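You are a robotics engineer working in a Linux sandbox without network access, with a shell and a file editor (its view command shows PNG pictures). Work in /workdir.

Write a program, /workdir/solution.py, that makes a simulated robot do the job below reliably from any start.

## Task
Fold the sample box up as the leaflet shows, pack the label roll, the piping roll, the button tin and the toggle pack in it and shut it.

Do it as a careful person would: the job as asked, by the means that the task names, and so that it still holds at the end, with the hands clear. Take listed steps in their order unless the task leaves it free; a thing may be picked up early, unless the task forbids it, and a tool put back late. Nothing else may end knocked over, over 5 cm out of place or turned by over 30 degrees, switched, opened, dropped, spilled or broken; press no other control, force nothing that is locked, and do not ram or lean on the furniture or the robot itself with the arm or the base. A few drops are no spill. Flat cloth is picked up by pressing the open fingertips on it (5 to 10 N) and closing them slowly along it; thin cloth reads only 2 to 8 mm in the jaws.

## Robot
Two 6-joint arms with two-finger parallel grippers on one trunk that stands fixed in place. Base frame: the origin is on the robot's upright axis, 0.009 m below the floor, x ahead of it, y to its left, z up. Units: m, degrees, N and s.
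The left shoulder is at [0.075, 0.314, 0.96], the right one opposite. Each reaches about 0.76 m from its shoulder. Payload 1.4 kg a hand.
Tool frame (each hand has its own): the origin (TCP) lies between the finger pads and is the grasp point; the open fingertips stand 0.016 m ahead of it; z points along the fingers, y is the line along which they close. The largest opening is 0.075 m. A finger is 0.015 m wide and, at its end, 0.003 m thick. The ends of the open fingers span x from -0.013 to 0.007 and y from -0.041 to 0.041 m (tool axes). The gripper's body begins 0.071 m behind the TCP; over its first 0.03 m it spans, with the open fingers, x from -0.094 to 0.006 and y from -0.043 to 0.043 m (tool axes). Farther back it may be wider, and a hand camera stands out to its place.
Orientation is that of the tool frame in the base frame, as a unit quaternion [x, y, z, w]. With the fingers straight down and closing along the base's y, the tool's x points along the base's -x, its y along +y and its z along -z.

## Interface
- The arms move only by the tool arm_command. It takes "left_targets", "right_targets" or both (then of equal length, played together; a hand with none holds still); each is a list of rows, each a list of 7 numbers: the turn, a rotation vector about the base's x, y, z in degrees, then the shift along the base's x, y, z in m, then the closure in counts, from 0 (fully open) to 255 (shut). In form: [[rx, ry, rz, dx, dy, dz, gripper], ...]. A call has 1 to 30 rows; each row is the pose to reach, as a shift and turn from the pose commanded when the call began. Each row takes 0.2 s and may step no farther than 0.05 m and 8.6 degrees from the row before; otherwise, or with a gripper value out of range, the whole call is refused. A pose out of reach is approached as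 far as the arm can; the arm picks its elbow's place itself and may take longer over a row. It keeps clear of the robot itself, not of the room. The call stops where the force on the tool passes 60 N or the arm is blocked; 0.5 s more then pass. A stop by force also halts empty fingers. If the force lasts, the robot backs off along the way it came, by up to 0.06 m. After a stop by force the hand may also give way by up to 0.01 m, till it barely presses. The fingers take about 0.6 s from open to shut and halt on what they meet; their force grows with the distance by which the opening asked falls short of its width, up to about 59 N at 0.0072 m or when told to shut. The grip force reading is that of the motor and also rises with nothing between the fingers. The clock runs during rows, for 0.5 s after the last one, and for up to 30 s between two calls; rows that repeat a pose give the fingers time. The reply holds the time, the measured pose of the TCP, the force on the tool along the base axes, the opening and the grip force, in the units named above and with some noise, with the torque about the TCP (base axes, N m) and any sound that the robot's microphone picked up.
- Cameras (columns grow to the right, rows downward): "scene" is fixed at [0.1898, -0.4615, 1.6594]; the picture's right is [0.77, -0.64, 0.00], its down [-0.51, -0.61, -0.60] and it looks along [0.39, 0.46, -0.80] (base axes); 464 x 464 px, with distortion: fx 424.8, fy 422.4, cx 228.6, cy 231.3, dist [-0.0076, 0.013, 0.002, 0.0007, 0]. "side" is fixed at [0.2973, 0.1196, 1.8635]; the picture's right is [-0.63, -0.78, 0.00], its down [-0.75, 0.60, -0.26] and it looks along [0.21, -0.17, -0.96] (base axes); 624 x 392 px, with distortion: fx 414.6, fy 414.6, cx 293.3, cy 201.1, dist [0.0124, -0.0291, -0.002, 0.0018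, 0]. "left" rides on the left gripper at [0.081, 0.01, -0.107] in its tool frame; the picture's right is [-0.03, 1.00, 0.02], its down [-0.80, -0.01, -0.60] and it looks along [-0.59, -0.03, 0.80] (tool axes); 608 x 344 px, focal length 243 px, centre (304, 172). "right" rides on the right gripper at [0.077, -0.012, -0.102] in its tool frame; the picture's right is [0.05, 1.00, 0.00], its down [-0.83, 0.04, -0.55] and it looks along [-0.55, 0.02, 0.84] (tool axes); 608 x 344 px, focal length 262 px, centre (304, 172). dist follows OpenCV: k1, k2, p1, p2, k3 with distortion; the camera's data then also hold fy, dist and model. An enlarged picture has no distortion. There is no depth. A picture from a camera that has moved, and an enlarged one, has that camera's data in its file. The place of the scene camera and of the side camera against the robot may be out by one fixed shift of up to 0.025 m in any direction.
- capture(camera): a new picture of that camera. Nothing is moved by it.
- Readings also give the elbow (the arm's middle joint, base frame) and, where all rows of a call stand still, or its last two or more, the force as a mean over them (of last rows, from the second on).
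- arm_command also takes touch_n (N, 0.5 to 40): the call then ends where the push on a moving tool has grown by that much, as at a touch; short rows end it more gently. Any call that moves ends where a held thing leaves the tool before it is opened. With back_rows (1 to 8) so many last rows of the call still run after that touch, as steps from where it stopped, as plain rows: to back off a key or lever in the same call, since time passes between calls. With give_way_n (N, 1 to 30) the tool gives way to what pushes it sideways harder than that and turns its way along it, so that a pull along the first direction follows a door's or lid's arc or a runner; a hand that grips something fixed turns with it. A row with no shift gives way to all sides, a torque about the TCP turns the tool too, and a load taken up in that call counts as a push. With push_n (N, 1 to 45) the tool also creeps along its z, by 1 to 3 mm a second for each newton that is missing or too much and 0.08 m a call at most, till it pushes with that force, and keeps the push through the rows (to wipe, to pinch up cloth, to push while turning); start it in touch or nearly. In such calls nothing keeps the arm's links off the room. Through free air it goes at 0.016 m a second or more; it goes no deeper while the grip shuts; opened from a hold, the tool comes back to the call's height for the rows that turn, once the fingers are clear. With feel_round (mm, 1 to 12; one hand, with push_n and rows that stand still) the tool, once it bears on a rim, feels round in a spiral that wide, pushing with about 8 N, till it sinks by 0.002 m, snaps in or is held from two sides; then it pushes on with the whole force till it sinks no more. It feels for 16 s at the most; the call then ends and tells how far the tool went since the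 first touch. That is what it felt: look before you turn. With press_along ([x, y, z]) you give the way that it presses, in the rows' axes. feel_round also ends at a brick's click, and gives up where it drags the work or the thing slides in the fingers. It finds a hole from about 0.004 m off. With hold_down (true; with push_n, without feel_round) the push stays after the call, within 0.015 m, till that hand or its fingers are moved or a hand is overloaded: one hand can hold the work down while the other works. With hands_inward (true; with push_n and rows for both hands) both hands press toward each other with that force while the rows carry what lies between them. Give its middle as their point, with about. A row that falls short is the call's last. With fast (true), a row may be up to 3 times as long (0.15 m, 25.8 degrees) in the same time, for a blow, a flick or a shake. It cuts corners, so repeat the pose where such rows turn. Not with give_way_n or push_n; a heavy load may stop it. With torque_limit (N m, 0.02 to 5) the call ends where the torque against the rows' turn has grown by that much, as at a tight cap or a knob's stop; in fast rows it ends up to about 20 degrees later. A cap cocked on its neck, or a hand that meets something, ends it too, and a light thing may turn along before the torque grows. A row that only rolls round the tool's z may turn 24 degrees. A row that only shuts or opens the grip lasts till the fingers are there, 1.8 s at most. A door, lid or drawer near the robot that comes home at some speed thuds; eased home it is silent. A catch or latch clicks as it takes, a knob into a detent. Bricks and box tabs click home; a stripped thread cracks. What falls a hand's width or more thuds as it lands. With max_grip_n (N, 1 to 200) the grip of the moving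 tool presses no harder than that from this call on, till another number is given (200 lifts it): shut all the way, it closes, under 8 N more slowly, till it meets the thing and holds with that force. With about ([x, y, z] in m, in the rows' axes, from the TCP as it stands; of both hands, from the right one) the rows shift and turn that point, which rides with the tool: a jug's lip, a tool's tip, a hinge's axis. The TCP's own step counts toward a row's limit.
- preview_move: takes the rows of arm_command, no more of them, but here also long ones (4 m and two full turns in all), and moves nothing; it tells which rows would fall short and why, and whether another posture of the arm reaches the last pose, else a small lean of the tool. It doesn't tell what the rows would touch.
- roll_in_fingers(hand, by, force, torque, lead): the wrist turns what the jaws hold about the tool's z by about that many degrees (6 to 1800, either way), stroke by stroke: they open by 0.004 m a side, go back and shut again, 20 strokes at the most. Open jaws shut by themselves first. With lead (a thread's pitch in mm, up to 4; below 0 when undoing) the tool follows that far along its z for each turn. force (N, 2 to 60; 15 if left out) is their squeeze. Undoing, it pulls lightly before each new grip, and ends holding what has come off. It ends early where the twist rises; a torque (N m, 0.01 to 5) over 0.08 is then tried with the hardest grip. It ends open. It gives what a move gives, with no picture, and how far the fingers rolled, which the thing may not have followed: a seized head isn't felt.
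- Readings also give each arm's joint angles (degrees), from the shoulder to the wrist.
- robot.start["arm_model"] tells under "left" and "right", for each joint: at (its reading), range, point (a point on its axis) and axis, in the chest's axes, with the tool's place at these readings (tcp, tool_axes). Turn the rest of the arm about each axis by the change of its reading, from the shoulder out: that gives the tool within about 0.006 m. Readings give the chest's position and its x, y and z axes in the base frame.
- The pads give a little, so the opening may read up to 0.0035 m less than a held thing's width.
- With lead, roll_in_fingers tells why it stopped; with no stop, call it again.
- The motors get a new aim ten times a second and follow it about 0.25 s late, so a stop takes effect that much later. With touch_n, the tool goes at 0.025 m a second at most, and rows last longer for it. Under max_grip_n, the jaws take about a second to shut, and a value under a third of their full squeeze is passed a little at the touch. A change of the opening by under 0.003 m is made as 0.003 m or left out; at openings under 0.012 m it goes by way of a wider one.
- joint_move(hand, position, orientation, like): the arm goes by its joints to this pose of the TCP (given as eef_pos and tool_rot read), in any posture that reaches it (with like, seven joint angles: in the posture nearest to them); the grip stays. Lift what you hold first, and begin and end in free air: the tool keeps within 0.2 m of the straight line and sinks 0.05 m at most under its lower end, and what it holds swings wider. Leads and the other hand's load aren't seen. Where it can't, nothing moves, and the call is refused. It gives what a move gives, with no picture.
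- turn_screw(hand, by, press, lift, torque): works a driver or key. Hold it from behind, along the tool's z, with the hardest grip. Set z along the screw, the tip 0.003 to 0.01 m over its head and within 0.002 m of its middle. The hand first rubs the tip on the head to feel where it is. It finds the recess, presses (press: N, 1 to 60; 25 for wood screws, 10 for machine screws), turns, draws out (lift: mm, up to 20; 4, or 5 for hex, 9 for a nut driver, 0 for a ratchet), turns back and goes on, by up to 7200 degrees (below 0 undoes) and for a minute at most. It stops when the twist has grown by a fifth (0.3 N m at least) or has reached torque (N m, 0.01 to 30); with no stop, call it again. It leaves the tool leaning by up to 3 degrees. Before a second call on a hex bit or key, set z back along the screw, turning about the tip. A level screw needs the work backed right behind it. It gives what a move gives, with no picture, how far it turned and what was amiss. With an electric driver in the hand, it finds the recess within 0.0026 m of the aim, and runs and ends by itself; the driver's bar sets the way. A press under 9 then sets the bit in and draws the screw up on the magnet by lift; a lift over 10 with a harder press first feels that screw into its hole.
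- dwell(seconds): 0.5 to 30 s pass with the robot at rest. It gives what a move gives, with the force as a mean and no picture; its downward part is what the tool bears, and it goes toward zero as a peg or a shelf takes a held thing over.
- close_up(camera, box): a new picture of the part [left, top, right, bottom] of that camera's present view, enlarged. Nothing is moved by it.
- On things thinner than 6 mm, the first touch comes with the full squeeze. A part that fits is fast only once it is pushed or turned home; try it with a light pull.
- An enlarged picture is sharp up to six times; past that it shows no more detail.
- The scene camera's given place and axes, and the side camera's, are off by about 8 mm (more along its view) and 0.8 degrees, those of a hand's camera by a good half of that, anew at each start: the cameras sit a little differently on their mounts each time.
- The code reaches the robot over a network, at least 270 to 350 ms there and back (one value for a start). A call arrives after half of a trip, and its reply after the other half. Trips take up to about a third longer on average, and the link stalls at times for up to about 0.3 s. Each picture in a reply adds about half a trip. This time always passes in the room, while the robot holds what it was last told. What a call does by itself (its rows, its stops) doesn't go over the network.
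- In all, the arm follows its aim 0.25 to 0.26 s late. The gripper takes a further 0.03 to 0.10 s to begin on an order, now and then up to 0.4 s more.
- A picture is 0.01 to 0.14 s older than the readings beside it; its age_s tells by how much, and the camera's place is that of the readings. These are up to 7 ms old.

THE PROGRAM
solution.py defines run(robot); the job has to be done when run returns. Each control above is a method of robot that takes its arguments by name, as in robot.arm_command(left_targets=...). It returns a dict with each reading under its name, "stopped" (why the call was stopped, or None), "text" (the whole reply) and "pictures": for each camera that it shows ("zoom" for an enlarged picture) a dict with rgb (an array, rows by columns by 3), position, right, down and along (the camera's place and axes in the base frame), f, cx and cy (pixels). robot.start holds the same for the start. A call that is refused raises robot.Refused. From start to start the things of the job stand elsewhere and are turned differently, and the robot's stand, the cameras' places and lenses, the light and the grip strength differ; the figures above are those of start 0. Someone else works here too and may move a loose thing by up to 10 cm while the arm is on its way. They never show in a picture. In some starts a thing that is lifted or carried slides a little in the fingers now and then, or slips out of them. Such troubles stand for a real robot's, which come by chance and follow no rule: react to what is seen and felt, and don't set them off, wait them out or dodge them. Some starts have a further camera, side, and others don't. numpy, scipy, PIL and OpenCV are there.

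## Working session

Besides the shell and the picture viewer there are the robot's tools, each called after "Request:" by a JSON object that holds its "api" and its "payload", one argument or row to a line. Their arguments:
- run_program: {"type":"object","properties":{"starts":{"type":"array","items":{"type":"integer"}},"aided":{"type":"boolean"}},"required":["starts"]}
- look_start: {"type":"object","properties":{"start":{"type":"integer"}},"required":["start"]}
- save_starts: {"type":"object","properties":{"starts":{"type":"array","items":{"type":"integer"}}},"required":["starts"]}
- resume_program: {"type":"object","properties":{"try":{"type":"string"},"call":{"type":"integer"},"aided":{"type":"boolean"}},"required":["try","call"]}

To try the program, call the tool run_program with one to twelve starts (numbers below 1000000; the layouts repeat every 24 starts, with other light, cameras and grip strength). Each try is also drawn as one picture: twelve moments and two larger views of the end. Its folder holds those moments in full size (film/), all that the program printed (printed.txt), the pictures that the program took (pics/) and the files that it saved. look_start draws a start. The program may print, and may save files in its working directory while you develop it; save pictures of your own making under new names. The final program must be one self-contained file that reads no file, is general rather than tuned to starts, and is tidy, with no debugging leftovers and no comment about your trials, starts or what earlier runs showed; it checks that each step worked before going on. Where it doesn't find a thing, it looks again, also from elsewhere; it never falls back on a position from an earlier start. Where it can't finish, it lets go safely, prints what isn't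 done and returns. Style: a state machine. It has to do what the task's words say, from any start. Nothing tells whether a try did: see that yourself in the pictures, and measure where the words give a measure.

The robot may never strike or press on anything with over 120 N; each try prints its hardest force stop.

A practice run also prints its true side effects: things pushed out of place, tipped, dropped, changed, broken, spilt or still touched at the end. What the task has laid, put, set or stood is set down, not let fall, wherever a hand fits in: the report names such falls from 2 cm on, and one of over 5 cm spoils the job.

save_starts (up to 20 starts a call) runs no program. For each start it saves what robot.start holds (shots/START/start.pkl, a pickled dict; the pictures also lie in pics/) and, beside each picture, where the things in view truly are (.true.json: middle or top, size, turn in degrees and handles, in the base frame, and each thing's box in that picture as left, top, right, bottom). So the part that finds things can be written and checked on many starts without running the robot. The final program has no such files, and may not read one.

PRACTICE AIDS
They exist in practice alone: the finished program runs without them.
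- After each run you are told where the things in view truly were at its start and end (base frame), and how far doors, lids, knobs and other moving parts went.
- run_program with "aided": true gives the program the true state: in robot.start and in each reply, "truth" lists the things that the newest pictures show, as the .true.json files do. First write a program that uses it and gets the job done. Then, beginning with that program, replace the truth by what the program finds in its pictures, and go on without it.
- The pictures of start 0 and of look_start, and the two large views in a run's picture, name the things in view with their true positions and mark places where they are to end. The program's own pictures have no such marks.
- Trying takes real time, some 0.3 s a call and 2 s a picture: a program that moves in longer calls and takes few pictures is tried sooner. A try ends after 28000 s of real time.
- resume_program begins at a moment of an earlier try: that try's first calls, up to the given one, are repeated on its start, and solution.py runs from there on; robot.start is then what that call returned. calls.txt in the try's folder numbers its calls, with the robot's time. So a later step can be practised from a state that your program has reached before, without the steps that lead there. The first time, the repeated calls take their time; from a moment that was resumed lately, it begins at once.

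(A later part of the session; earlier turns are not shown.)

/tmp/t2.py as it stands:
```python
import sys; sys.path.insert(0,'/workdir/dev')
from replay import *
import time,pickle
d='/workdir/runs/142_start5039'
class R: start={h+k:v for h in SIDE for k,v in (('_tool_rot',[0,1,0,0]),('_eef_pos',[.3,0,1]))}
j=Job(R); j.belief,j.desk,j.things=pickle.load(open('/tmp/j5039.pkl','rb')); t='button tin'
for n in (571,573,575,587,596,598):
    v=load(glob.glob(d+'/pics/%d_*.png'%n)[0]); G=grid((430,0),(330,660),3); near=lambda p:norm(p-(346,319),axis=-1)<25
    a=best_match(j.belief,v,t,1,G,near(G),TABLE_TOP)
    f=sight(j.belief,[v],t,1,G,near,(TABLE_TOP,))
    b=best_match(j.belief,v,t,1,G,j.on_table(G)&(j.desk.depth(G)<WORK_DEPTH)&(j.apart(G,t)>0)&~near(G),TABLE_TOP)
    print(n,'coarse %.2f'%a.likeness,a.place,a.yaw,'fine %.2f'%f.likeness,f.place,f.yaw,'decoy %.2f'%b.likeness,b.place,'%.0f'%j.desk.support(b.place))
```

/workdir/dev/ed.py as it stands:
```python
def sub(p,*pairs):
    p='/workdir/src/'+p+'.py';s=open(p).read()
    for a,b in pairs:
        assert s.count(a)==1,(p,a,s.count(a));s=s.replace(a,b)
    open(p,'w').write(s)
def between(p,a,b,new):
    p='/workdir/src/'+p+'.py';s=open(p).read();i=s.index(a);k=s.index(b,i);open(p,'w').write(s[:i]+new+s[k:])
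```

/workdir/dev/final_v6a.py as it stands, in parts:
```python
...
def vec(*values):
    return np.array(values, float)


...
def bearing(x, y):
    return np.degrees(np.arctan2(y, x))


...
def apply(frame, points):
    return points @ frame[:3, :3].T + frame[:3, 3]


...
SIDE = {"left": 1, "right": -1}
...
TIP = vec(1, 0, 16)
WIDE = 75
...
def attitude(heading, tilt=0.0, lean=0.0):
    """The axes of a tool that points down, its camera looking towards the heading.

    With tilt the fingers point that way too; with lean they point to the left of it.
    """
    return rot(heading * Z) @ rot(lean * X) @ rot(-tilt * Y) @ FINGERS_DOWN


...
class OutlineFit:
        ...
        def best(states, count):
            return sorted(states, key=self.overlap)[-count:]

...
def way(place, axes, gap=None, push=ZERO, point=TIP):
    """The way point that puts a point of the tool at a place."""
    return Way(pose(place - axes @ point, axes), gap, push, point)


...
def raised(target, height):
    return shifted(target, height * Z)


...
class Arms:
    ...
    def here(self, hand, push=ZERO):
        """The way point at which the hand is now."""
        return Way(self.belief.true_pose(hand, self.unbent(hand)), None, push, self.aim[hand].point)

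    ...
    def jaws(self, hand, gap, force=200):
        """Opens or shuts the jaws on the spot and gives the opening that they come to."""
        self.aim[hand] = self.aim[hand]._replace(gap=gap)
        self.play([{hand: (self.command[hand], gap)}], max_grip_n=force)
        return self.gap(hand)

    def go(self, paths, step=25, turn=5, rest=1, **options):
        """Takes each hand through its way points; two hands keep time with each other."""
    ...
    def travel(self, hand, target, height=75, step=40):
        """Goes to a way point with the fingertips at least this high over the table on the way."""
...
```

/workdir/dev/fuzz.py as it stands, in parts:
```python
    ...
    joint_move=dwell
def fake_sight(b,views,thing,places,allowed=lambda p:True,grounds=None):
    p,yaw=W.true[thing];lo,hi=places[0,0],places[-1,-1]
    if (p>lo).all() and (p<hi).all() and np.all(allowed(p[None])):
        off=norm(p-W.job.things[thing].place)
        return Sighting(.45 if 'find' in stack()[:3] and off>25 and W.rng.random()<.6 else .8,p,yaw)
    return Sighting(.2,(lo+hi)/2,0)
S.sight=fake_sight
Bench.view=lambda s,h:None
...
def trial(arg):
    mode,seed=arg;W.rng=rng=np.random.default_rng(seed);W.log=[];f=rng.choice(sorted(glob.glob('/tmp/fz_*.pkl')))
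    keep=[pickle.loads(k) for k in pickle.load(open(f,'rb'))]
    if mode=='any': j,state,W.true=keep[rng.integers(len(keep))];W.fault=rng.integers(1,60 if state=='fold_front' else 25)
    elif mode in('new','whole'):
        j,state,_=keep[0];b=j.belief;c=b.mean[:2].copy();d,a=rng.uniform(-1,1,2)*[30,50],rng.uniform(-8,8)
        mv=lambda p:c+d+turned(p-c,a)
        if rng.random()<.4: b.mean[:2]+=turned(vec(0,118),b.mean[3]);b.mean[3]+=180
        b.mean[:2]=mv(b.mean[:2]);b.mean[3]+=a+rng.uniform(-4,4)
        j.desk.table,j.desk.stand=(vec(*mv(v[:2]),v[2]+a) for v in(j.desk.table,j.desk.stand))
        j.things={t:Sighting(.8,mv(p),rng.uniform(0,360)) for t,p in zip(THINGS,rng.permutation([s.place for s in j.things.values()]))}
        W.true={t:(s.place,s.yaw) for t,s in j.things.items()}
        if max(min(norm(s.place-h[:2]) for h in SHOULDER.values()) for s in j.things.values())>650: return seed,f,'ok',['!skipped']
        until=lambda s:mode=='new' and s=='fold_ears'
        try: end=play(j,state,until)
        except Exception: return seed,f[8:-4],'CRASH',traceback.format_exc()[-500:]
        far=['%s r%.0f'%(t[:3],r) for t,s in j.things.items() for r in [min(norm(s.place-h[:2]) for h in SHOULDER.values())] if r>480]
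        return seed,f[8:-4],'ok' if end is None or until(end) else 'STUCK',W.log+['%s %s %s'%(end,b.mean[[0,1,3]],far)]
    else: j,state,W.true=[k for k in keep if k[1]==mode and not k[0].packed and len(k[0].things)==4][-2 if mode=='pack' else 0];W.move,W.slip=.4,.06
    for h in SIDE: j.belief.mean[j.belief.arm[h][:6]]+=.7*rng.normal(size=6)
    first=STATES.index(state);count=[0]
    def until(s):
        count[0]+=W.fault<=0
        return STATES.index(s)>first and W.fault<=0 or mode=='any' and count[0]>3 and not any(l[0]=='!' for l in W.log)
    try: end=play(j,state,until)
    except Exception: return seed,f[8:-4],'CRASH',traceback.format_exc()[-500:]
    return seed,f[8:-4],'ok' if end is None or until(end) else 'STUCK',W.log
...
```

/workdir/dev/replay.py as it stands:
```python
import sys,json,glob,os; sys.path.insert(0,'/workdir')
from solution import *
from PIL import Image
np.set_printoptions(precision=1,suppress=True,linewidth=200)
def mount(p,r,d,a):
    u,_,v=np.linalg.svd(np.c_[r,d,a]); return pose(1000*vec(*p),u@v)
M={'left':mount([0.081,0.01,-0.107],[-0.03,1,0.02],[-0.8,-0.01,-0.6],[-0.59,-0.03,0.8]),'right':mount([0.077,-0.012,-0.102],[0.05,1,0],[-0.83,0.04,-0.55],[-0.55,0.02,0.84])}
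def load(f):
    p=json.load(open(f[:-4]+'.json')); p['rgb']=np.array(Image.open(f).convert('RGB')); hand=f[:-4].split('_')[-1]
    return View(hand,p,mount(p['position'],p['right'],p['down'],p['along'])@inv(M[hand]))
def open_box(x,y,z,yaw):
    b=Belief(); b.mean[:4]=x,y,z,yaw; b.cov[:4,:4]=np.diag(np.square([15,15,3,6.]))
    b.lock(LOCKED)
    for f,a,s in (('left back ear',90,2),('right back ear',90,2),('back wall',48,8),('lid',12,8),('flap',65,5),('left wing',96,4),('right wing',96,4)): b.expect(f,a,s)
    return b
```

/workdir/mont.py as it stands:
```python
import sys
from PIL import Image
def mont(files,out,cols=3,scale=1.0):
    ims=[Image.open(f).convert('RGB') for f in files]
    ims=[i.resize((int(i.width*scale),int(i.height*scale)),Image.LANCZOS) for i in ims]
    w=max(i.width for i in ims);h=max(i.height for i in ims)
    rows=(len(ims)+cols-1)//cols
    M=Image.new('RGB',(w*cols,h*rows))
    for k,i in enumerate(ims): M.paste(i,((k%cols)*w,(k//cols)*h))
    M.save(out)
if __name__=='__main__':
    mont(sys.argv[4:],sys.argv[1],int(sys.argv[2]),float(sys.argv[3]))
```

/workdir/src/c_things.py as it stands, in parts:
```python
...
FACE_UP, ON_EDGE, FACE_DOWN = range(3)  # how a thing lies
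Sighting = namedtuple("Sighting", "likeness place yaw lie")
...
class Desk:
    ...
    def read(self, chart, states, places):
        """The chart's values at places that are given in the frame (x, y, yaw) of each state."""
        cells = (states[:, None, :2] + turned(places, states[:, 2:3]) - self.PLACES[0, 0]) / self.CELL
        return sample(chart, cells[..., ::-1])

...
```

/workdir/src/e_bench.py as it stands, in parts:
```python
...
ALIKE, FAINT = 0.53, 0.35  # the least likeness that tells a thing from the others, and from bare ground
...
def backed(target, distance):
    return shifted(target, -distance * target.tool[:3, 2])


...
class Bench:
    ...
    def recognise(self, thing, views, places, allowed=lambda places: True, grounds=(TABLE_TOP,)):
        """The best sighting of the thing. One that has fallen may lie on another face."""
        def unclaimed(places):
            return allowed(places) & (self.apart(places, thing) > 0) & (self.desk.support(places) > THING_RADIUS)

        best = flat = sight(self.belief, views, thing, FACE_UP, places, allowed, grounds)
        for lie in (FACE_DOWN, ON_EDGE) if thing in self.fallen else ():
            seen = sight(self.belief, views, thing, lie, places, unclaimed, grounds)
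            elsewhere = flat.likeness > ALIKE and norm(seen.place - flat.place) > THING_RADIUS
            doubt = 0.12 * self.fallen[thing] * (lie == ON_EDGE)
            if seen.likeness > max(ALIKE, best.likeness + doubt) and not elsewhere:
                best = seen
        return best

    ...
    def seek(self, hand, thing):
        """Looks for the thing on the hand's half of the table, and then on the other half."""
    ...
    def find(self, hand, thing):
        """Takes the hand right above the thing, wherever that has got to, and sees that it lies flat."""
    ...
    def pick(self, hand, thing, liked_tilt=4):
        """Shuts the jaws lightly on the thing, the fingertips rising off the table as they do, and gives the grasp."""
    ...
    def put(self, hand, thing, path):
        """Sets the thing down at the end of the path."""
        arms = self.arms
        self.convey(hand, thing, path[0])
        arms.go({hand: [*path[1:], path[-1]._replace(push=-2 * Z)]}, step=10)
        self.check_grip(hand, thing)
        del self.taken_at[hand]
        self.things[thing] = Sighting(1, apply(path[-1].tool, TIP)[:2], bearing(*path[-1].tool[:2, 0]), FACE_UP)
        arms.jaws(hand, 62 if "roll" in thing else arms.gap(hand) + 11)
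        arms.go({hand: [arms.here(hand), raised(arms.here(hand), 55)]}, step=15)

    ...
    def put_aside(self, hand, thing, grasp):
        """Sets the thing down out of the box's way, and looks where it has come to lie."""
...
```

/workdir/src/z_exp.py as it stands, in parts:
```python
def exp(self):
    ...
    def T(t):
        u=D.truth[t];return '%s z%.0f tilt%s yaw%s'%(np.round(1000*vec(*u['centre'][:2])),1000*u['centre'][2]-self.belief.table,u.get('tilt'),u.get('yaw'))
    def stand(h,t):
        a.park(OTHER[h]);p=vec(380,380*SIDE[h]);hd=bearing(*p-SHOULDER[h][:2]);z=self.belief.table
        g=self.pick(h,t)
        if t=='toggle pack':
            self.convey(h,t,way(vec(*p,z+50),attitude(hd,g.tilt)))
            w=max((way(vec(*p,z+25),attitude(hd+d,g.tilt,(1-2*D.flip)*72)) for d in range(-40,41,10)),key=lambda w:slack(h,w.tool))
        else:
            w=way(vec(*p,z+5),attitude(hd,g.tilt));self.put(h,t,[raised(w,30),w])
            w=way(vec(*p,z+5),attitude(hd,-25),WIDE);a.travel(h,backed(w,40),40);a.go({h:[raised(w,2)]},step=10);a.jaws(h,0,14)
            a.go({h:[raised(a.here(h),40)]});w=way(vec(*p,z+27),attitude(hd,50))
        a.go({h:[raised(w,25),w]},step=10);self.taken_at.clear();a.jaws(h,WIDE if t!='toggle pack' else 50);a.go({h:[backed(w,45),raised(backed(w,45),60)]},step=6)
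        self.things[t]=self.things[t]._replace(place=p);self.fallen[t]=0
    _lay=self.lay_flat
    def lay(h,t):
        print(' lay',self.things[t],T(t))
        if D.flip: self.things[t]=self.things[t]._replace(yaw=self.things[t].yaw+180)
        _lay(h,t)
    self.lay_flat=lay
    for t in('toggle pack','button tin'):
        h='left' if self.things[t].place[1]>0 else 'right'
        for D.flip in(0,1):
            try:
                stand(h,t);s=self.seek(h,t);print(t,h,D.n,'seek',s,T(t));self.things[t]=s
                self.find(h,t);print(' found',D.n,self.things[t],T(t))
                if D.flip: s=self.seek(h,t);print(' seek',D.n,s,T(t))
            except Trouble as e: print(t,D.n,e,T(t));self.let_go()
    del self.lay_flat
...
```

```bash
cd /workdir && python3 - <<'E'
import sys; sys.path[:0]=['dev']
from ed import sub
sub('e_bench',('''        self.things[thing] = seen._replace(place=seen.place + 36 * onward)
''','''        self.things[thing] = seen._replace(place=seen.place + 33 * onward)
        self.fallen[thing] += 1
'''))
sub('c_things',('else (0.4, 0.46, 0.62)','else (0.36, 0.45, 0.7)'))
E
./build final; OMP_NUM_THREADS=1 python3 /tmp/t2.py | sed -n '1p;4p'; OMP_NUM_THREADS=1 python3 /tmp/t3.py 149_start53 'button tin' 47 49 63 | grep 'lie 1'; ./build "ticks=1,state='exp'"
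```

```text
571 coarse 0.62 [349. 315.] 27 fine 0.70 [347. 315.] 18 decoy 0.32 [526. 114.] 316
587 coarse 0.26 [352. 315.] 0 fine 0.57 [354. 325.] 225 decoy 0.31 [589. 132.] 381
47 tilt 82 lie 1 coarse 0.53 fine 0.64 [-11.  -2.] 93 decoy 0.36/0.42 [550.  94.]
49 tilt 82 lie 1 coarse 0.56 fine 0.73 [-14.   4.] 99 decoy 0.43/0.24 [357.  85.]
63 tilt 82 lie 1 coarse 0.48 fine 0.72 [-13.   6.] 108 decoy 0.32/0.40 [582.  39.]
```

Request:
{"api": "run_program", "payload": {
  "starts": [53],
  "aided": true
}}

```text
start 53: the program ran to its end; ended at 939 s after 202 calls; force stops 0; side effects: trim toggles broken; picture: runs/150_start53/film.png
truly, at the start (base frame, m): sample box middle [0.415, -0.014, 0.74], turned -107.0 degrees; label roll middle [0.584, 0.181, 0.749]; sample box inside top [0.417, -0.014, 0.742], turned -107.0 degrees; piping roll middle [0.396, -0.407, 0.748]; button tin middle [0.453, 0.201, 0.749], turned -133.0 degrees; toggle pack middle [0.341, -0.236, 0.749], turned -10.0 degrees; sample box right front ear middle [0.29, -0.091, 0.74], turned to -0.0 degrees (shut 90.0, open 0.0); sample box right side middle [0.383, -0.119, 0.74], turned to 0.0 degrees (shut 90.0, open 0.0); sample box front wall middle [0.324, 0.013, 0.74], turned to -0.0 degrees (shut 90.0, open 0.0); sample box wall top middle [0.298, 0.021, 0.74], turned to -0.0 degrees (shut 90.0, open 0.0); sample box inner wall middle [0.273, 0.029, 0.74], turned to 0.0 degrees (shut 90.0, open 0.0); sample box right back ear middle [0.474, -0.146, 0.74], turned to 0.0 degrees (shut 90.0, open 0.0); sample box back wall middle [0.506, -0.041, 0.74], turned to -0.0 degrees (shut 90.0, open 0.0); sample box left front ear middle [0.353, 0.119, 0.74], turned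 to -0.0 degrees (shut 90.0, open 0.0); sample box right lid wing middle [0.567, -0.163, 0.74], turned to 0.0 degrees (shut 90.0, open 0.0); sample box left side middle [0.447, 0.092, 0.74], turned to 0.0 degrees (shut 90.0, open 0.0)
truly, at the end (base frame, m): sample box middle [0.415, -0.014, 0.74], turned -107.0 degrees; label roll middle [0.584, 0.181, 0.749]; sample box inside top [0.417, -0.014, 0.742], turned -107.0 degrees; piping roll middle [0.38, -0.43, 0.746]; button tin middle [0.356, 0.366, 0.749], turned -12.0 degrees; toggle pack middle [0.384, -0.373, 0.75], turned 8.0 degrees; sample box left front ear middle [0.353, 0.119, 0.74], turned to -0.0 degrees (shut 90.0, open 0.0); sample box right side middle [0.383, -0.119, 0.74], turned to 0.0 degrees (shut 90.0, open 0.0); sample box right front ear middle [0.29, -0.091, 0.74], turned to -0.0 degrees (shut 90.0, open 0.0); sample box right back ear middle [0.474, -0.146, 0.74], turned to 0.0 degrees (shut 90.0, open 0.0); sample box left side middle [0.447, 0.092, 0.74], turned to 0.0 degrees (shut 90.0, open 0.0); sample box inner wall middle [0.273, 0.029, 0.74], turned to 0.0 degrees (shut 90.0, open 0.0); sample box wall top middle [0.298, 0.021, 0.74], turned to -0.0 degrees (shut 90.0, open 0.0); sample box front wall middle [0.324, 0.013, 0.74], turned to -0.0 degrees (shut 90.0, open 0.0); sample box right lid wing middle [0.567, -0.163, 0.74], turned to 0.0 degrees (shut 90.0, open 0.0); leaflet middle [0.703, -0.409, 0.872], turned -73.0 degrees
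truly, parts that move: sample box right front ear turns from 90 (shut) to 0 (open) degrees: -0 at the start, -0 to -0 on the way, -0 at the end; sample box right side turns from 90 (shut) to 0 (open) degrees: 0 at the start, 0 to 0 on the way, 0 at the end; sample box front wall turns from 90 (shut) to 0 (open) degrees: -0 at the start, -0 to -0 on the way, -0 at the end; sample box wall top turns from 90 (shut) to 0 (open) degrees: -0 at the start, -0 to -0 on the way, -0 at the end; sample box inner wall turns from 90 (shut) to 0 (open) degrees: 0 at the start, 0 to 0 on the way, 0 at the end; sample box right back ear turns from 90 (shut) to 0 (open) degrees: 0 at the start, 0 to 0 on the way, 0 at the end; sample box back wall turns from 90 (shut) to 0 (open) degrees: -0 at the start, -0 to -0 on the way, -0 at the end; sample box left front ear turns from 90 (shut) to 0 (open) degrees: -0 at the start, -0 to -0 on the way, -0 at the end
toggle pack right 44 seek Sighting(likeness=np.float64(0.5765822742047639), place=array([ 415., -172.]), yaw=297, lie=0) [ 329. -201.] z231 tilt13 yaw26.0
 found 55 Sighting(likeness=np.float64(0.47949095204519143), place=array([ 324., -202.]), yaw=201, lie=0) [ 331. -203.] z9 tilt6 yaw19.0
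toggle pack right 73 seek Sighting(likeness=np.float64(0.8511909412558749), place=array([ 374., -370.]), yaw=12, lie=1) [ 384. -373.] z11 tilt93 yaw8.0
toggle pack 127 the toggle pack is not where it was seen [ 384. -373.] z11 tilt93 yaw8.0
button tin left 155 seek Sighting(likeness=np.float64(0.7283670546024247), place=array([372., 383.]), yaw=99, lie=1) [386. 380.] z25 tilt82 yaw-81.0
 lay Sighting(likeness=np.float64(0.7192778697487248), place=array([372., 386.]), yaw=108, lie=1) [386. 380.] z25 tilt82 yaw-81.0
 found 161 Sighting(likeness=np.float64(0.7052428225776832), place=array([402.4, 393.2]), yaw=0, lie=0) [421. 388.] z10 tilt0 yaw-89.0
button tin left 186 seek Sighting(likeness=np.float64(0.7398403424143066), place=array([369., 381.]), yaw=99, lie=1) [382. 379.] z25 tilt82 yaw-78.0
 lay Sighting(likeness=np.float64(0.7073760553814035), place=array([369., 384.]), yaw=108, lie=1) [382. 379.] z25 tilt82 yaw-78.0
 found 192 Sighting(likeness=np.float64(0.7360228751234373), place=array([346.6, 369.8]), yaw=0, lie=2) [356. 366.] z10 tilt180 yaw-12.0
 seek 199 Sighting(likeness=np.float64(0.8362840364241849), place=array([343., 368.]), yaw=0, lie=2) [356. 366.] z10 tilt180 yaw-12.0
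```

```bash
cd /workdir; L=runs/150_start53/log.txt; grep -n "heard\|left the\|slid\|slip" $L | cut -c1-150; awk '$1<=127' $L | grep "pick:\(8\|11\)\|stand:" | cut -c1-90; awk '$1>=73 && $1<=100' $L | grep SIGHT | sed 's/SIGHT toggle pack//' | cut -c1-80; cd runs/150_start53; ls 0[6-8]*.png | tr '\n' ' '; python3 /workdir/mont.py /tmp/m.png 2 1 $(ls 069.png 071.png 07[5-9].png 08*.png 2>/dev/null | head -4)
```

```text
46:39 view_from:3 |  heard: crack
31 pick:8 r[233  -6   6] g40/10 | 
33 pick:11 r[234  -6   8] g40/10 | 
35 stand:10 r[363  78  31] g40/10 | 
36 stand:10 r[361  79  36] g50/0 | 
37 stand:10 r[403  61  97] g50/1 | 
60 pick:8 r[208 -25   6] g23/7 | 
62 pick:11 r[210 -27   8] g22/7 | 
64 stand:10 r[361  76  21] g22/7 | 
65 stand:10 r[361  78  25] g50/0 | 
66 stand:10 r[323  59  98] g50/0 | 
73  0.45 lie 0 189 [ 383. -382.] [-1. -9.]
73  0.61 lie 2 15 [ 378. -363.] [-6. 10.]
73  0.85 lie 1 12 [ 374. -370.] [-10.   3.]
75  0.38 lie 0 303 [ 413. -396.] [ 29. -23.]
75  0.45 lie 2 6 [ 377. -359.] [-7. 14.]
75  0.50 lie 1 9 [ 376. -361.] [-8. 12.]
82  0.45 lie 0 186 [ 382. -383.] [ -2. -10.]
82  0.61 lie 2 15 [ 378. -363.] [-6. 10.]
82  0.85 lie 1 12 [ 374. -370.] [-10.   3.]
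84  0.39 lie 0 303 [ 414. -397.] [ 30. -24.]
84  0.44 lie 2 6 [ 378. -359.] [-6. 14.]
84  0.50 lie 1 9 [ 376. -361.] [-8. 12.]
91  0.45 lie 0 189 [ 383. -383.] [ -1. -10.]
91  0.61 lie 2 15 [ 379. -364.] [-5.  9.]
91  0.85 lie 1 12 [ 374. -370.] [-10.   3.]
93  0.39 lie 0 303 [ 414. -397.] [ 30. -24.]
93  0.44 lie 2 6 [ 378. -359.] [-6. 14.]
93  0.50 lie 1 9 [ 376. -361.] [-8. 12.]
100  0.45 lie 0 189 [ 383. -382.] [-1. -9.]
100  0.61 lie 2 15 [ 379. -364.] [-5.  9.]
100  0.85 lie 1 12 [ 374. -370.] [-10.   3.]
069.png 071.png 073.png 075.png 078.png 080.png 082.png 084.png 087.png 089.png 
```

View /tmp/m.png

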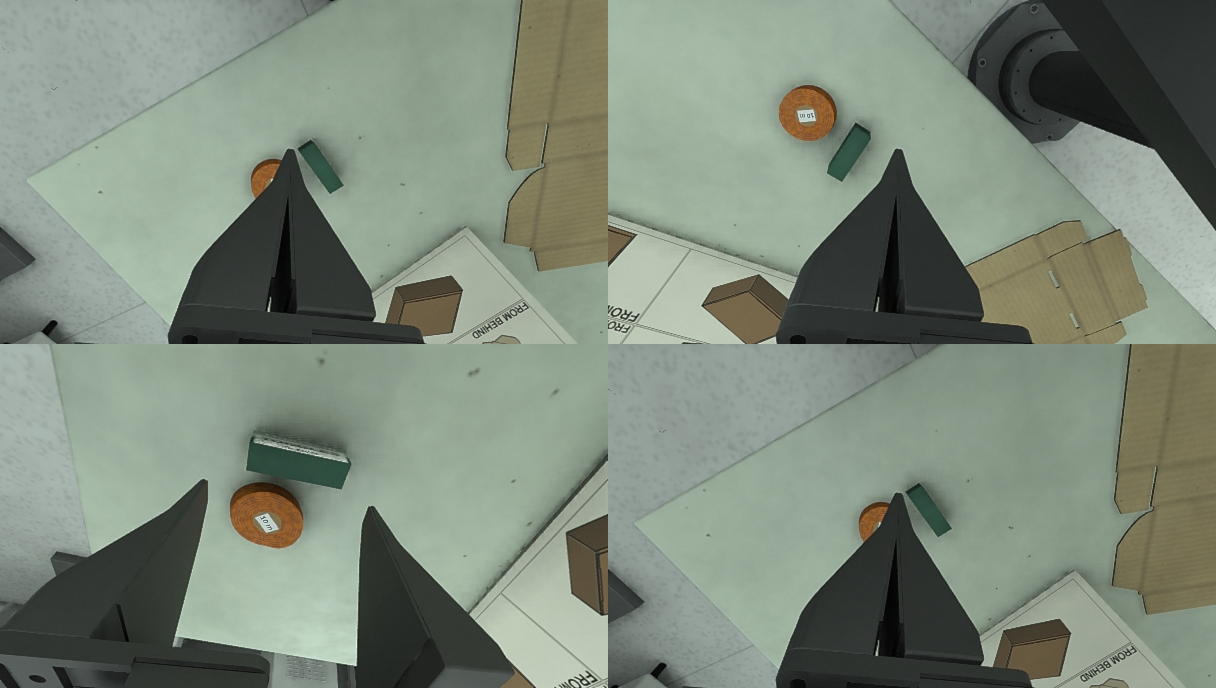

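```bash
cd /workdir && python3 - <<'E'
import sys; sys.path[:0]=['dev']
from ed import sub
sub('e_bench',
('''            if seen.likeness > max(ALIKE, best.likeness + doubt) and not elsewhere:
''','''            least = FAINT if lie == self.things[thing].lie else ALIKE
            if seen.likeness > max(least, best.likeness + doubt) and not elsewhere:
'''),
('''        self.things[thing] = Sighting(1, apply(path[-1].tool, TIP)[:2], bearing(*path[-1].tool[:2, 0]), FACE_UP)
''','''        tool = path[-1].tool
        self.things[thing] = self.things[thing]._replace(place=apply(tool, TIP)[:2], yaw=bearing(*tool[:2, 0]))
'''))
s=open('src/z_exp.py').read()
a=s.index("        if t=='toggle pack':"); b=s.index("        self.things[t]=self.things[t]._replace(place=p)")
s=s[:a]+'''        w=way(vec(*p,z+5),attitude(hd-90*SIDE[h],g.tilt));self.put(h,t,[raised(w,30),w])
        self.find(h,t);p=self.things[t].place
        w=way(vec(*p,z+5),attitude(hd,-25),WIDE);a.travel(h,backed(w,40),40);a.go({h:[raised(w,2)]},step=10);a.jaws(h,0,10)
        a.go({h:[raised(a.here(h),40)]});w=way(vec(*p,z+23),attitude(hd,50))
        a.go({h:[raised(w,25),w]},step=10);self.taken_at.clear();a.jaws(h,WIDE);a.go({h:[backed(w,45),raised(backed(w,45),60)]},step=6)
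'''+s[b:]
s=s.replace("for t in('toggle pack','button tin'):","for t in('toggle pack',):").replace("stand(h,t);s=self.seek(h,t);print(t,h,D.n,'seek',s,T(t));self.things[t]=s","stand(h,t)").replace("if D.flip: s=self.seek(h,t);print(' seek',D.n,s,T(t))","if D.flip: self.put_aside(h,t,self.pick(h,t));print(' aside',self.things[t],T(t))")
open('src/z_exp.py','w').write(s)
E
./build "ticks=1,state='exp'"
```

```text
(no output)
```

Request:
{"api": "run_program", "payload": {
  "starts": [49],
  "aided": true
}}

```text
start 49: the program ran to its end; ended at 434 s after 98 calls; force stops 0; side effects: none; picture: runs/151_start49/film.png
truly, at the start (base frame, m): sample box middle [0.499, 0.02, 0.744], turned 130.0 degrees; label roll middle [0.508, -0.382, 0.753]; sample box inside top [0.498, 0.019, 0.746], turned 130.0 degrees; piping roll middle [0.294, 0.119, 0.752]; button tin middle [0.308, -0.298, 0.753], turned -124.0 degrees; toggle pack middle [0.474, 0.223, 0.753], turned 146.0 degrees; sample box lid flap middle [0.292, -0.154, 0.744], turned to 0.0 degrees (shut 90.0, open 0.0); sample box lid middle [0.358, -0.099, 0.744], turned to 0.0 degrees (shut 90.0, open 0.0); sample box right back ear middle [0.356, 0.043, 0.744], turned to 0.0 degrees (shut 90.0, open 0.0); sample box left lid wing middle [0.42, -0.177, 0.744], turned to 0.0 degrees (shut 90.0, open 0.0); sample box right lid wing middle [0.291, -0.025, 0.744], turned to 0.0 degrees (shut 90.0, open 0.0); sample box right side middle [0.428, 0.104, 0.744], turned to 0.0 degrees (shut 90.0, open 0.0); sample box back wall middle [0.427, -0.041, 0.744], turned to -0.0 degrees (shut 90.0, open 0.0); sample box left back ear middle [0.498, -0.125, 0.744], turned to 0.0 degrees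 (shut 90.0, open 0.0); sample box right front ear middle [0.503, 0.167, 0.744], turned to -0.0 degrees (shut 90.0, open 0.0); sample box front wall middle [0.572, 0.082, 0.744], turned to -0.0 degrees (shut 90.0, open 0.0)
truly, at the end (base frame, m): sample box middle [0.499, 0.02, 0.744], turned 130.0 degrees; label roll middle [0.508, -0.382, 0.753]; sample box inside top [0.498, 0.019, 0.746], turned 130.0 degrees; piping roll middle [0.294, 0.119, 0.752]; button tin middle [0.308, -0.298, 0.753], turned -124.0 degrees; toggle pack middle [0.416, 0.394, 0.753], turned 15.0 degrees; sample box lid flap middle [0.292, -0.154, 0.744], turned to 0.0 degrees (shut 90.0, open 0.0); sample box left lid wing middle [0.42, -0.177, 0.744], turned to 0.0 degrees (shut 90.0, open 0.0); sample box lid middle [0.358, -0.099, 0.744], turned to 0.0 degrees (shut 90.0, open 0.0); sample box right front ear middle [0.503, 0.167, 0.744], turned to -0.0 degrees (shut 90.0, open 0.0); sample box right side middle [0.428, 0.104, 0.744], turned to 0.0 degrees (shut 90.0, open 0.0); sample box left back ear middle [0.498, -0.125, 0.744], turned to 0.0 degrees (shut 90.0, open 0.0); sample box right back ear middle [0.356, 0.043, 0.744], turned to 0.0 degrees (shut 90.0, open 0.0); sample box right lid wing middle [0.291, -0.025, 0.744], turned to 0.0 degrees (shut 90.0, open 0.0); sample box back wall middle [0.427, -0.041, 0.744], turned to -0.0 degrees (shut 90.0, open 0.0); leaflet middle [0.697, -0.455, 0.875], turned -91.0 degrees
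truly, parts that move: sample box lid flap turns from 90 (shut) to 0 (open) degrees: 0 at the start, 0 to 0 on the way, 0 at the end; sample box lid turns from 90 (shut) to 0 (open) degrees: 0 at the start, 0 to 0 on the way, 0 at the end; sample box right back ear turns from 90 (shut) to 0 (open) degrees: 0 at the start, 0 to 0 on the way, 0 at the end; sample box left lid wing turns from 90 (shut) to 0 (open) degrees: 0 at the start, 0 to 0 on the way, 0 at the end; sample box right lid wing turns from 90 (shut) to 0 (open) degrees: 0 at the start, 0 to 0 on the way, 0 at the end; sample box right side turns from 90 (shut) to 0 (open) degrees: 0 at the start, 0 to 0 on the way, 0 at the end; sample box back wall turns from 90 (shut) to 0 (open) degrees: -0 at the start, -0 to -0 on the way, -0 at the end; sample box left back ear turns from 90 (shut) to 0 (open) degrees: 0 at the start, 0 to 0 on the way, 0 at the end
 lay Sighting(likeness=np.float64(0.9404299936431408), place=array([370., 376.]), yaw=282, lie=1) [378. 379.] z21 tilt90 yaw102.0
 found 53 Sighting(likeness=np.float64(0.9011802902355251), place=array([336.7, 370.1]), yaw=282, lie=2) [378. 379.] z21 tilt90 yaw102.0
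 lay Sighting(likeness=np.float64(0.9440821804754482), place=array([369., 381.]), yaw=285, lie=1) [378. 380.] z21 tilt90 yaw-76.0
 found 81 Sighting(likeness=np.float64(0.8886153947366842), place=array([407.9, 391.5]), yaw=108, lie=2) [416. 390.] z12 tilt180 yaw-75.0
 aside Sighting(likeness=np.float64(0.8864728758650814), place=array([407.9, 393.8]), yaw=192, lie=2) [416. 394.] z12 tilt180 yaw15.0
```

```bash
cd /workdir && cp src/z_exp.py dev/exp_stand.py && : > src/z_exp.py && ./build final && awk 'length>120' solution.py; python3 -m pyflakes solution.py 2>/dev/null; cp solution.py dev/final_152.py
sed -i 's/def fake_sight(b,views,thing,places,/def fake_sight(b,views,thing,lie,places,/; s/else .8,p,yaw)/else .8,p,yaw,0)/; s/Sighting(.2,(lo+hi)\/2,0)/Sighting(.2,(lo+hi)\/2,0,0)/; s/rng.uniform(0,360)) for t,p/rng.uniform(0,360),0) for t,p/' dev/fuzz.py
export OMP_NUM_THREADS=1; (time python3 dev/fuzz.py cache) 2>&1 | tail -32 | cut -c1-150; cat dev/last_overview.py | head -20; python3 dev/last_overview.py runs/142_start{5017,5019,5022,5024,5025,5026}
```

```text
multiprocessing.pool.RemoteTraceback: 
"""
Traceback (most recent call last):
  File "/workdir/dev/fuzz.py", line 74, in cache
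    b,d,th,_=pickle.load(open(f,'rb'));j=Job(Fake());j.belief=j.arms.belief=b;j.desk=d;j.things=th;j.calibrated=set(SIDE)
             ~~~~~~~~~~~^^^^^^^^^^^^^^
TypeError: Sighting.__new__() missing 1 required positional argument: 'lie'
"""

The above exception was the direct cause of the following exception:

Traceback (most recent call last):
  File "/workdir/dev/fuzz.py", line 107, in <module>
    for r in Pool(2).imap(cache,fs.values()):
             ~~~~~~~~~~~~^^^^^^^^^^^^^^^^^^^
TypeError: Sighting.__new__() missing 1 required positional argument: 'lie'

real	0m0.776s
user	0m0.497s
sys	0m0.131s
# last picture taken from the overview pose (right hand, above the box) of each run
import sys; sys.path.insert(0,'/workdir/dev')
from replay import *
for d in sys.argv[1:]:
    fs=[f for f in sorted(glob.glob(d+'/pics/*_right.png'))[-16:] for t in [load(f).tool] if -.996<t[2,2]<-.955 and 845<t[2,3]<915 and abs(t[1,3])<130]
    print(fs[-1])
runs/142_start5017/pics/617_right.png
runs/142_start5019/pics/580_right.png
runs/142_start5022/pics/589_right.png
runs/142_start5024/pics/597_right.png
runs/142_start5025/pics/594_right.png
runs/142_start5026/pics/690_right.png
```

```bash
cd /workdir && sed -i 's/^S.sight=fake_sight/S.sight=fake_sight;Sighting.__new__.__defaults__=(0,)/' dev/fuzz.py; export OMP_NUM_THREADS=1; python3 mont.py /tmp/m.png 3 0.75 $(python3 dev/last_overview.py runs/142_start{5017,5019,5022,5024,5025,5026}); (time python3 dev/fuzz.py cache) 2>&1 | tail -30 | cut -c1-110
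```

```text
24 layouts

real	4m16.420s
user	8m4.709s
sys	0m12.768s
```

View /tmp/m.png

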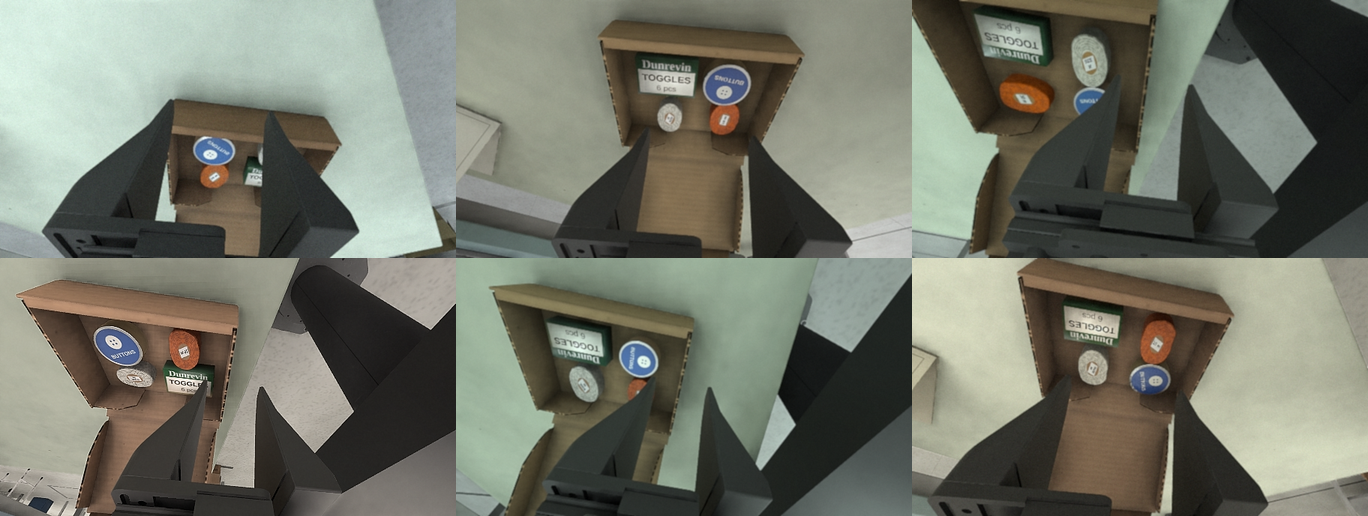

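```bash
cd /workdir && sed -n 70,82p dev/fuzz.py | cut -c1-220; sed -n 104,112p dev/fuzz.py | cut -c1-200; cmp solution.py dev/final_152.py && echo same
```

```text
                m='!%s@%s'%(str(e)[4:28],'>'.join(t.name for t in traceback.extract_tb(e.__traceback__)[1:] if t.name not in('go','commands_for','work')))
                if m not in W.log: W.log.append(m)
    return state
def cache(f):
    b,d,th,_=pickle.load(open(f,'rb'));j=Job(Fake());j.belief=j.arms.belief=b;j.desk=d;j.things=th;j.calibrated=set(SIDE)
    W.rng=np.random.default_rng(1);W.log=[];W.true={t:(s.place,s.yaw) for t,s in th.items()};keep=[]
    end=play(j,'clear_table',lambda s:False,keep);pickle.dump(keep,open(f.replace('sv_','fz_'),'wb'));return f,end,W.log
def trial(arg):
    mode,seed=arg;W.rng=rng=np.random.default_rng(seed);W.log=[];f=rng.choice(sorted(glob.glob('/tmp/fz_*.pkl')))
    keep=[pickle.loads(k) for k in pickle.load(open(f,'rb'))]
    if mode=='any': j,state,W.true=keep[rng.integers(len(keep))];W.fault=rng.integers(1,60 if state=='fold_front' else 25)
    elif mode in('new','whole'):
        j,state,_=keep[0];b=j.belief;c=b.mean[:2].copy();d,a=rng.uniform(-1,1,2)*[30,50],rng.uniform(-8,8)
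if __name__=='__main__':
    if sys.argv[1]=='cache':
        fs={int(f.split('start')[1][:-4])%24:f for f in sorted(glob.glob('/tmp/sv_*.pkl'))}
        for r in Pool(2).imap(cache,fs.values()):
            if r[1] or r[2]: print(*r,flush=True)
        print(len(fs),'layouts')
    else:
        tally=Counter();a=int(sys.argv[3]) if sys.argv[3:] else 0
        for r in Pool(2).imap(trial,[(sys.argv[1],s) for s in range(a,a+int(sys.argv[2]))]):
same
```

Request:
{"api": "run_program", "payload": {
  "starts": [6000,6002,6004,6005,6012,6013,6014,6018,6019,6020,6021,6022]
}}

```text
start 6000: the program ran to its end; ended at 1694 s after 600 calls; force stops 0; side effects: none; picture: runs/152_start6000/film.png
truly, at the start (base frame, m): sample box middle [0.462, 0.105, 0.75], turned -63.0 degrees; label roll middle [0.498, -0.111, 0.759]; sample box inside top [0.464, 0.106, 0.752], turned -63.0 degrees; piping roll middle [0.482, -0.208, 0.759]; button tin middle [0.45, 0.304, 0.759], turned 62.0 degrees; toggle pack middle [0.584, 0.346, 0.76], turned -33.0 degrees; sample box left front ear middle [0.326, 0.159, 0.75], turned to -0.0 degrees (shut 90.0, open 0.0); sample box left side middle [0.413, 0.203, 0.75], turned to 0.0 degrees (shut 90.0, open 0.0); sample box front wall middle [0.377, 0.062, 0.75], turned to -0.0 degrees (shut 90.0, open 0.0); sample box left back ear middle [0.497, 0.246, 0.75], turned to 0.0 degrees (shut 90.0, open 0.0); sample box wall top middle [0.353, 0.05, 0.75], turned to -0.0 degrees (shut 90.0, open 0.0); sample box inner wall middle [0.33, 0.038, 0.75], turned to -0.0 degrees (shut 90.0, open 0.0); sample box back wall middle [0.547, 0.148, 0.75], turned to -0.0 degrees (shut 90.0, open 0.0); sample box left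 lid wing middle [0.585, 0.279, 0.75], turned to 0.0 degrees (shut 90.0, open 0.0); sample box right front ear middle [0.425, -0.037, 0.75], turned to -0.0 degrees (shut 90.0, open 0.0); sample box right side middle [0.512, 0.007, 0.75], turned to 0.0 degrees (shut 90.0, open 0.0)
truly, at the end (base frame, m): sample box middle [0.449, -0.058, 0.75], turned 7.0 degrees; label roll middle [0.418, -0.082, 0.761]; sample box inside top [0.449, -0.056, 0.752], turned 7.0 degrees; piping roll middle [0.491, -0.075, 0.762]; button tin middle [0.485, -0.018, 0.762], turned -24.0 degrees; toggle pack middle [0.407, -0.038, 0.763], turned 7.0 degrees; sample box left front ear middle [0.4, -0.132, 0.774], turned to 89.6 degrees (shut 90.0, open 0.0); sample box wall top middle [0.457, -0.126, 0.797], turned to 87.8 degrees (shut 90.0, open 0.0); sample box front wall middle [0.458, -0.129, 0.774], turned to 89.4 degrees (shut 90.0, open 0.0); sample box inner wall middle [0.457, -0.122, 0.774], turned to 91.3 degrees (shut 90.0, open 0.0); sample box lid flap middle [0.456, -0.118, 0.779], turned to 87.2 degrees (shut 90.0, open 0.0); sample box left side middle [0.363, -0.068, 0.774], turned to 89.7 degrees (shut 90.0, open 0.0); sample box left lid wing middle [0.37, -0.063, 0.78], turned to 97.9 degrees (shut 90.0, open 0.0); sample box right front ear middle [0.514, -0.119, 0.774], turned to 89.6 degrees (shut 90.0, open 0.0); sample box lid middle [0.449, -0.051, 0.798], turned to 92.4 degrees (shut 90.0, open 0.0); sample box left back ear middle [0.382, 0.004, 0.774], turned to 89.4 degrees (shut 90.0, open 0.0)
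truly, parts that move: sample box left front ear turns from 90 (shut) to 0 (open) degrees: -0 at the start, -18.1 to 148.8 on the way, 89.6 at the end; sample box left side turns from 90 (shut) to 0 (open) degrees: 0 at the start, 0 to 142.6 on the way, 89.7 at the end; sample box front wall turns from 90 (shut) to 0 (open) degrees: -0 at the start, -0 to 91.2 on the way, 89.4 at the end; sample box left back ear turns from 90 (shut) to 0 (open) degrees: 0 at the start, -18.1 to 152.7 on the way, 89.4 at the end; sample box wall top turns from 90 (shut) to 0 (open) degrees: -0 at the start, -0 to 97.4 on the way, 87.8 at the end; sample box inner wall turns from 90 (shut) to 0 (open) degrees: -0 at the start, -0 to 102 on the way, 91.3 at the end; sample box back wall turns from 90 (shut) to 0 (open) degrees: -0 at the start, -0.8 to 90.7 on the way, 87.3 at the end; sample box left lid wing turns from 90 (shut) to 0 (open) degrees: 0 at the start, 0 to 165.9 on the way, 97.9 at the end

start 6002: the program ran to its end; ended at 1737 s after 600 calls; force stops 0; side effects: none; picture: runs/152_start6002/film.png
truly, at the start (base frame, m): sample box middle [0.395, -0.072, 0.741], turned -75.0 degrees; label roll middle [0.477, 0.178, 0.75]; sample box inside top [0.397, -0.071, 0.742], turned -75.0 degrees; piping roll middle [0.305, 0.258, 0.75]; button tin middle [0.242, -0.261, 0.749], turned 76.0 degrees; toggle pack middle [0.202, -0.356, 0.749], turned -4.0 degrees; sample box left side middle [0.367, 0.035, 0.741], turned to 0.0 degrees (shut 90.0, open 0.0); sample box right front ear middle [0.33, -0.203, 0.741], turned to -0.0 degrees (shut 90.0, open 0.0); sample box left front ear middle [0.273, 0.01, 0.741], turned to -0.0 degrees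 (shut 90.0, open 0.0); sample box right side middle [0.424, -0.178, 0.741], turned to 0.0 degrees (shut 90.0, open 0.0); sample box front wall middle [0.303, -0.096, 0.741], turned to -0.0 degrees (shut 90.0, open 0.0); sample box left back ear middle [0.459, 0.059, 0.741], turned to 0.0 degrees (shut 90.0, open 0.0); sample box wall top middle [0.277, -0.103, 0.741], turned to -0.0 degrees (shut 90.0, open 0.0); sample box inner wall middle [0.252, -0.11, 0.741], turned to 0.0 degrees (shut 90.0, open 0.0); sample box right back ear middle [0.515, -0.153, 0.741], turned to 0.0 degrees (shut 90.0, open 0.0); sample box back wall middle [0.487, -0.047, 0.741], turned to -0.0 degrees (shut 90.0, open 0.0)
truly, at the end (base frame, m): sample box middle [0.388, -0.062, 0.741], turned -2.0 degrees; label roll middle [0.425, -0.031, 0.753]; sample box inside top [0.389, -0.061, 0.742], turned -2.0 degrees; piping roll middle [0.353, -0.027, 0.753]; toggle pack middle [0.421, -0.089, 0.752], turned 175.0 degrees; sample box left front ear middle [0.33, -0.129, 0.764], turned to 89.6 degrees (shut 90.0, open 0.0); sample box wall top middle [0.386, -0.131, 0.789], turned to 80.5 degrees (shut 90.0, open 0.0); sample box front wall middle [0.386, -0.134, 0.765], turned to 89.5 degrees (shut 90.0, open 0.0); sample box inner wall middle [0.386, -0.127, 0.766], turned to 98.5 degrees (shut 90.0, open 0.0); sample box lid flap middle [0.387, -0.122, 0.762], turned to 84.4 degrees (shut 90.0, open 0.0); sample box right front ear middle [0.444, -0.133, 0.765], turned to 89.6 degrees (shut 90.0, open 0.0); leaflet middle [0.595, -0.503, 0.872], turned -102.0 degrees; sample box left side middle [0.303, -0.06, 0.765], turned to 91.4 degrees (shut 90.0, open 0.0); sample box left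 lid wing middle [0.309, -0.055, 0.767], turned to 98.0 degrees (shut 90.0, open 0.0); sample box lid middle [0.389, -0.055, 0.785], turned to 95.2 degrees (shut 90.0, open 0.0); sample box left back ear middle [0.331, 0.008, 0.764], turned to 89.5 degrees (shut 90.0, open 0.0)
truly, parts that move: sample box left side turns from 90 (shut) to 0 (open) degrees: 0 at the start, 0 to 141.8 on the way, 91.4 at the end; sample box right front ear turns from 90 (shut) to 0 (open) degrees: -0 at the start, -14.9 to 149.6 on the way, 89.6 at the end; sample box left front ear turns from 90 (shut) to 0 (open) degrees: -0 at the start, -16 to 149.3 on the way, 89.6 at the end; sample box right side turns from 90 (shut) to 0 (open) degrees: 0 at the start, 0 to 141.6 on the way, 89.7 at the end; sample box front wall turns from 90 (shut) to 0 (open) degrees: -0 at the start, -0 to 91.1 on the way, 89.5 at the end; sample box left back ear turns from 90 (shut) to 0 (open) degrees: 0 at the start, -16 to 152.5 on the way, 89.5 at the end; sample box wall top turns from 90 (shut) to 0 (open) degrees: -0 at the start, -0 to 97.9 on the way, 80.5 at the end; sample box inner wall turns from 90 (shut) to 0 (open) degrees: 0 at the start, 0 to 109.1 on the way, 98.5 at the end

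start 6004: the program ran to its end; ended at 2054 s after 682 calls; force stops 0; side effects: none; picture: runs/152_start6004/film.png
truly, at the start (base frame, m): sample box middle [0.449, 0.05, 0.732], turned -105.0 degrees; label roll middle [0.387, -0.375, 0.741]; sample box inside top [0.451, 0.049, 0.734], turned -105.0 degrees; piping roll middle [0.368, -0.205, 0.741]; button tin middle [0.266, 0.217, 0.741], turned 17.0 degrees; toggle pack middle [0.411, 0.26, 0.741], turned 160.0 degrees; sample box left front ear middle [0.383, 0.181, 0.732], turned to -0.0 degrees (shut 90.0, open 0.0); sample box wall top middle [0.331, 0.081, 0.732], turned to -0.0 degrees (shut 90.0, open 0.0); sample box inner wall middle [0.305, 0.088, 0.732], turned to 0.0 degrees (shut 90.0, open 0.0); sample box front wall middle [0.357, 0.074, 0.732], turned to -0.0 degrees (shut 90.0, open 0.0); sample box right front ear middle [0.326, -0.031, 0.732], turned to -0.0 degrees (shut 90.0, open 0.0); sample box left side middle [0.477, 0.156, 0.732], turned to 0.0 degrees (shut 90.0, open 0.0); sample box right side middle [0.421, -0.057, 0.732], turned to 0.0 degrees (shut 90.0, open 0.0); sample box right back ear middle [0.512, -0.081, 0.732], turned to 0.0 degrees (shut 90.0, open 0.0); sample box left back ear middle [0.569, 0.132, 0.732], turned to 0.0 degrees (shut 90.0, open 0.0); sample box back wall middle [0.541, 0.025, 0.732], turned to -0.0 degrees (shut 90.0, open 0.0)
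truly, at the end (base frame, m): sample box middle [0.403, -0.049, 0.732], turned 0.0 degrees; label roll middle [0.368, -0.069, 0.744]; piping roll middle [0.441, -0.07, 0.744]; button tin middle [0.436, -0.009, 0.744], turned 5.0 degrees; toggle pack middle [0.365, -0.005, 0.744], turned 176.0 degrees; sample box left front ear middle [0.346, -0.117, 0.756], turned to 89.6 degrees (shut 90.0, open 0.0); sample box wall top middle [0.403, -0.117, 0.78], turned to 85.0 degrees (shut 90.0, open 0.0); sample box front wall middle [0.403, -0.12, 0.756], turned to 89.4 degrees (shut 90.0, open 0.0); sample box inner wall middle [0.403, -0.113, 0.757], turned to 94.1 degrees (shut 90.0, open 0.0); sample box lid flap middle [0.403, -0.109, 0.758], turned to 86.0 degrees (shut 90.0, open 0.0); sample box right front ear middle [0.46, -0.117, 0.756], turned to 89.6 degrees (shut 90.0, open 0.0); sample box left side middle [0.316, -0.049, 0.756], turned to 90.5 degrees (shut 90.0, open 0.0); sample box left lid wing middle [0.322, -0.045, 0.76], turned to 93.6 degrees (shut 90.0, open 0.0); sample box lid middle [0.403, -0.042, 0.778], turned to 93.6 degrees (shut 90.0, open 0.0); sample box left back ear middle [0.342, 0.02, 0.756], turned to 89.4 degrees (shut 90.0, open 0.0); sample box back wall middle [0.402, 0.024, 0.756], turned to 87.4 degrees (shut 90.0, open 0.0)
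truly, parts that move: sample box left front ear turns from 90 (shut) to 0 (open) degrees: -0 at the start, -0 to 148.6 on the way, 89.6 at the end; sample box wall top turns from 90 (shut) to 0 (open) degrees: -0 at the start, -0 to 97.9 on the way, 85 at the end; sample box inner wall turns from 90 (shut) to 0 (open) degrees: 0 at the start, 0 to 101.7 on the way, 94.1 at the end; sample box front wall turns from 90 (shut) to 0 (open) degrees: -0 at the start, -0 to 91.4 on the way, 89.4 at the end; sample box right front ear turns from 90 (shut) to 0 (open) degrees: -0 at the start, -0 to 149.5 on the way, 89.6 at the end; sample box left side turns from 90 (shut) to 0 (open) degrees: 0 at the start, 0 to 132.7 on the way, 90.5 at the end; sample box right side turns from 90 (shut) to 0 (open) degrees: 0 at the start, 0 to 132.8 on the way, 90.8 at the end; sample box right back ear turns from 90 (shut) to 0 (open) degrees: 0 at the start, 0 to 155.1 on the way, 89.4 at the end
While trying to fold up the lid's wings: the box is not where it was.

start 6005: the program ran to its end; ended at 1738 s after 598 calls; force stops 0; side effects: none; picture: runs/152_start6005/film.png
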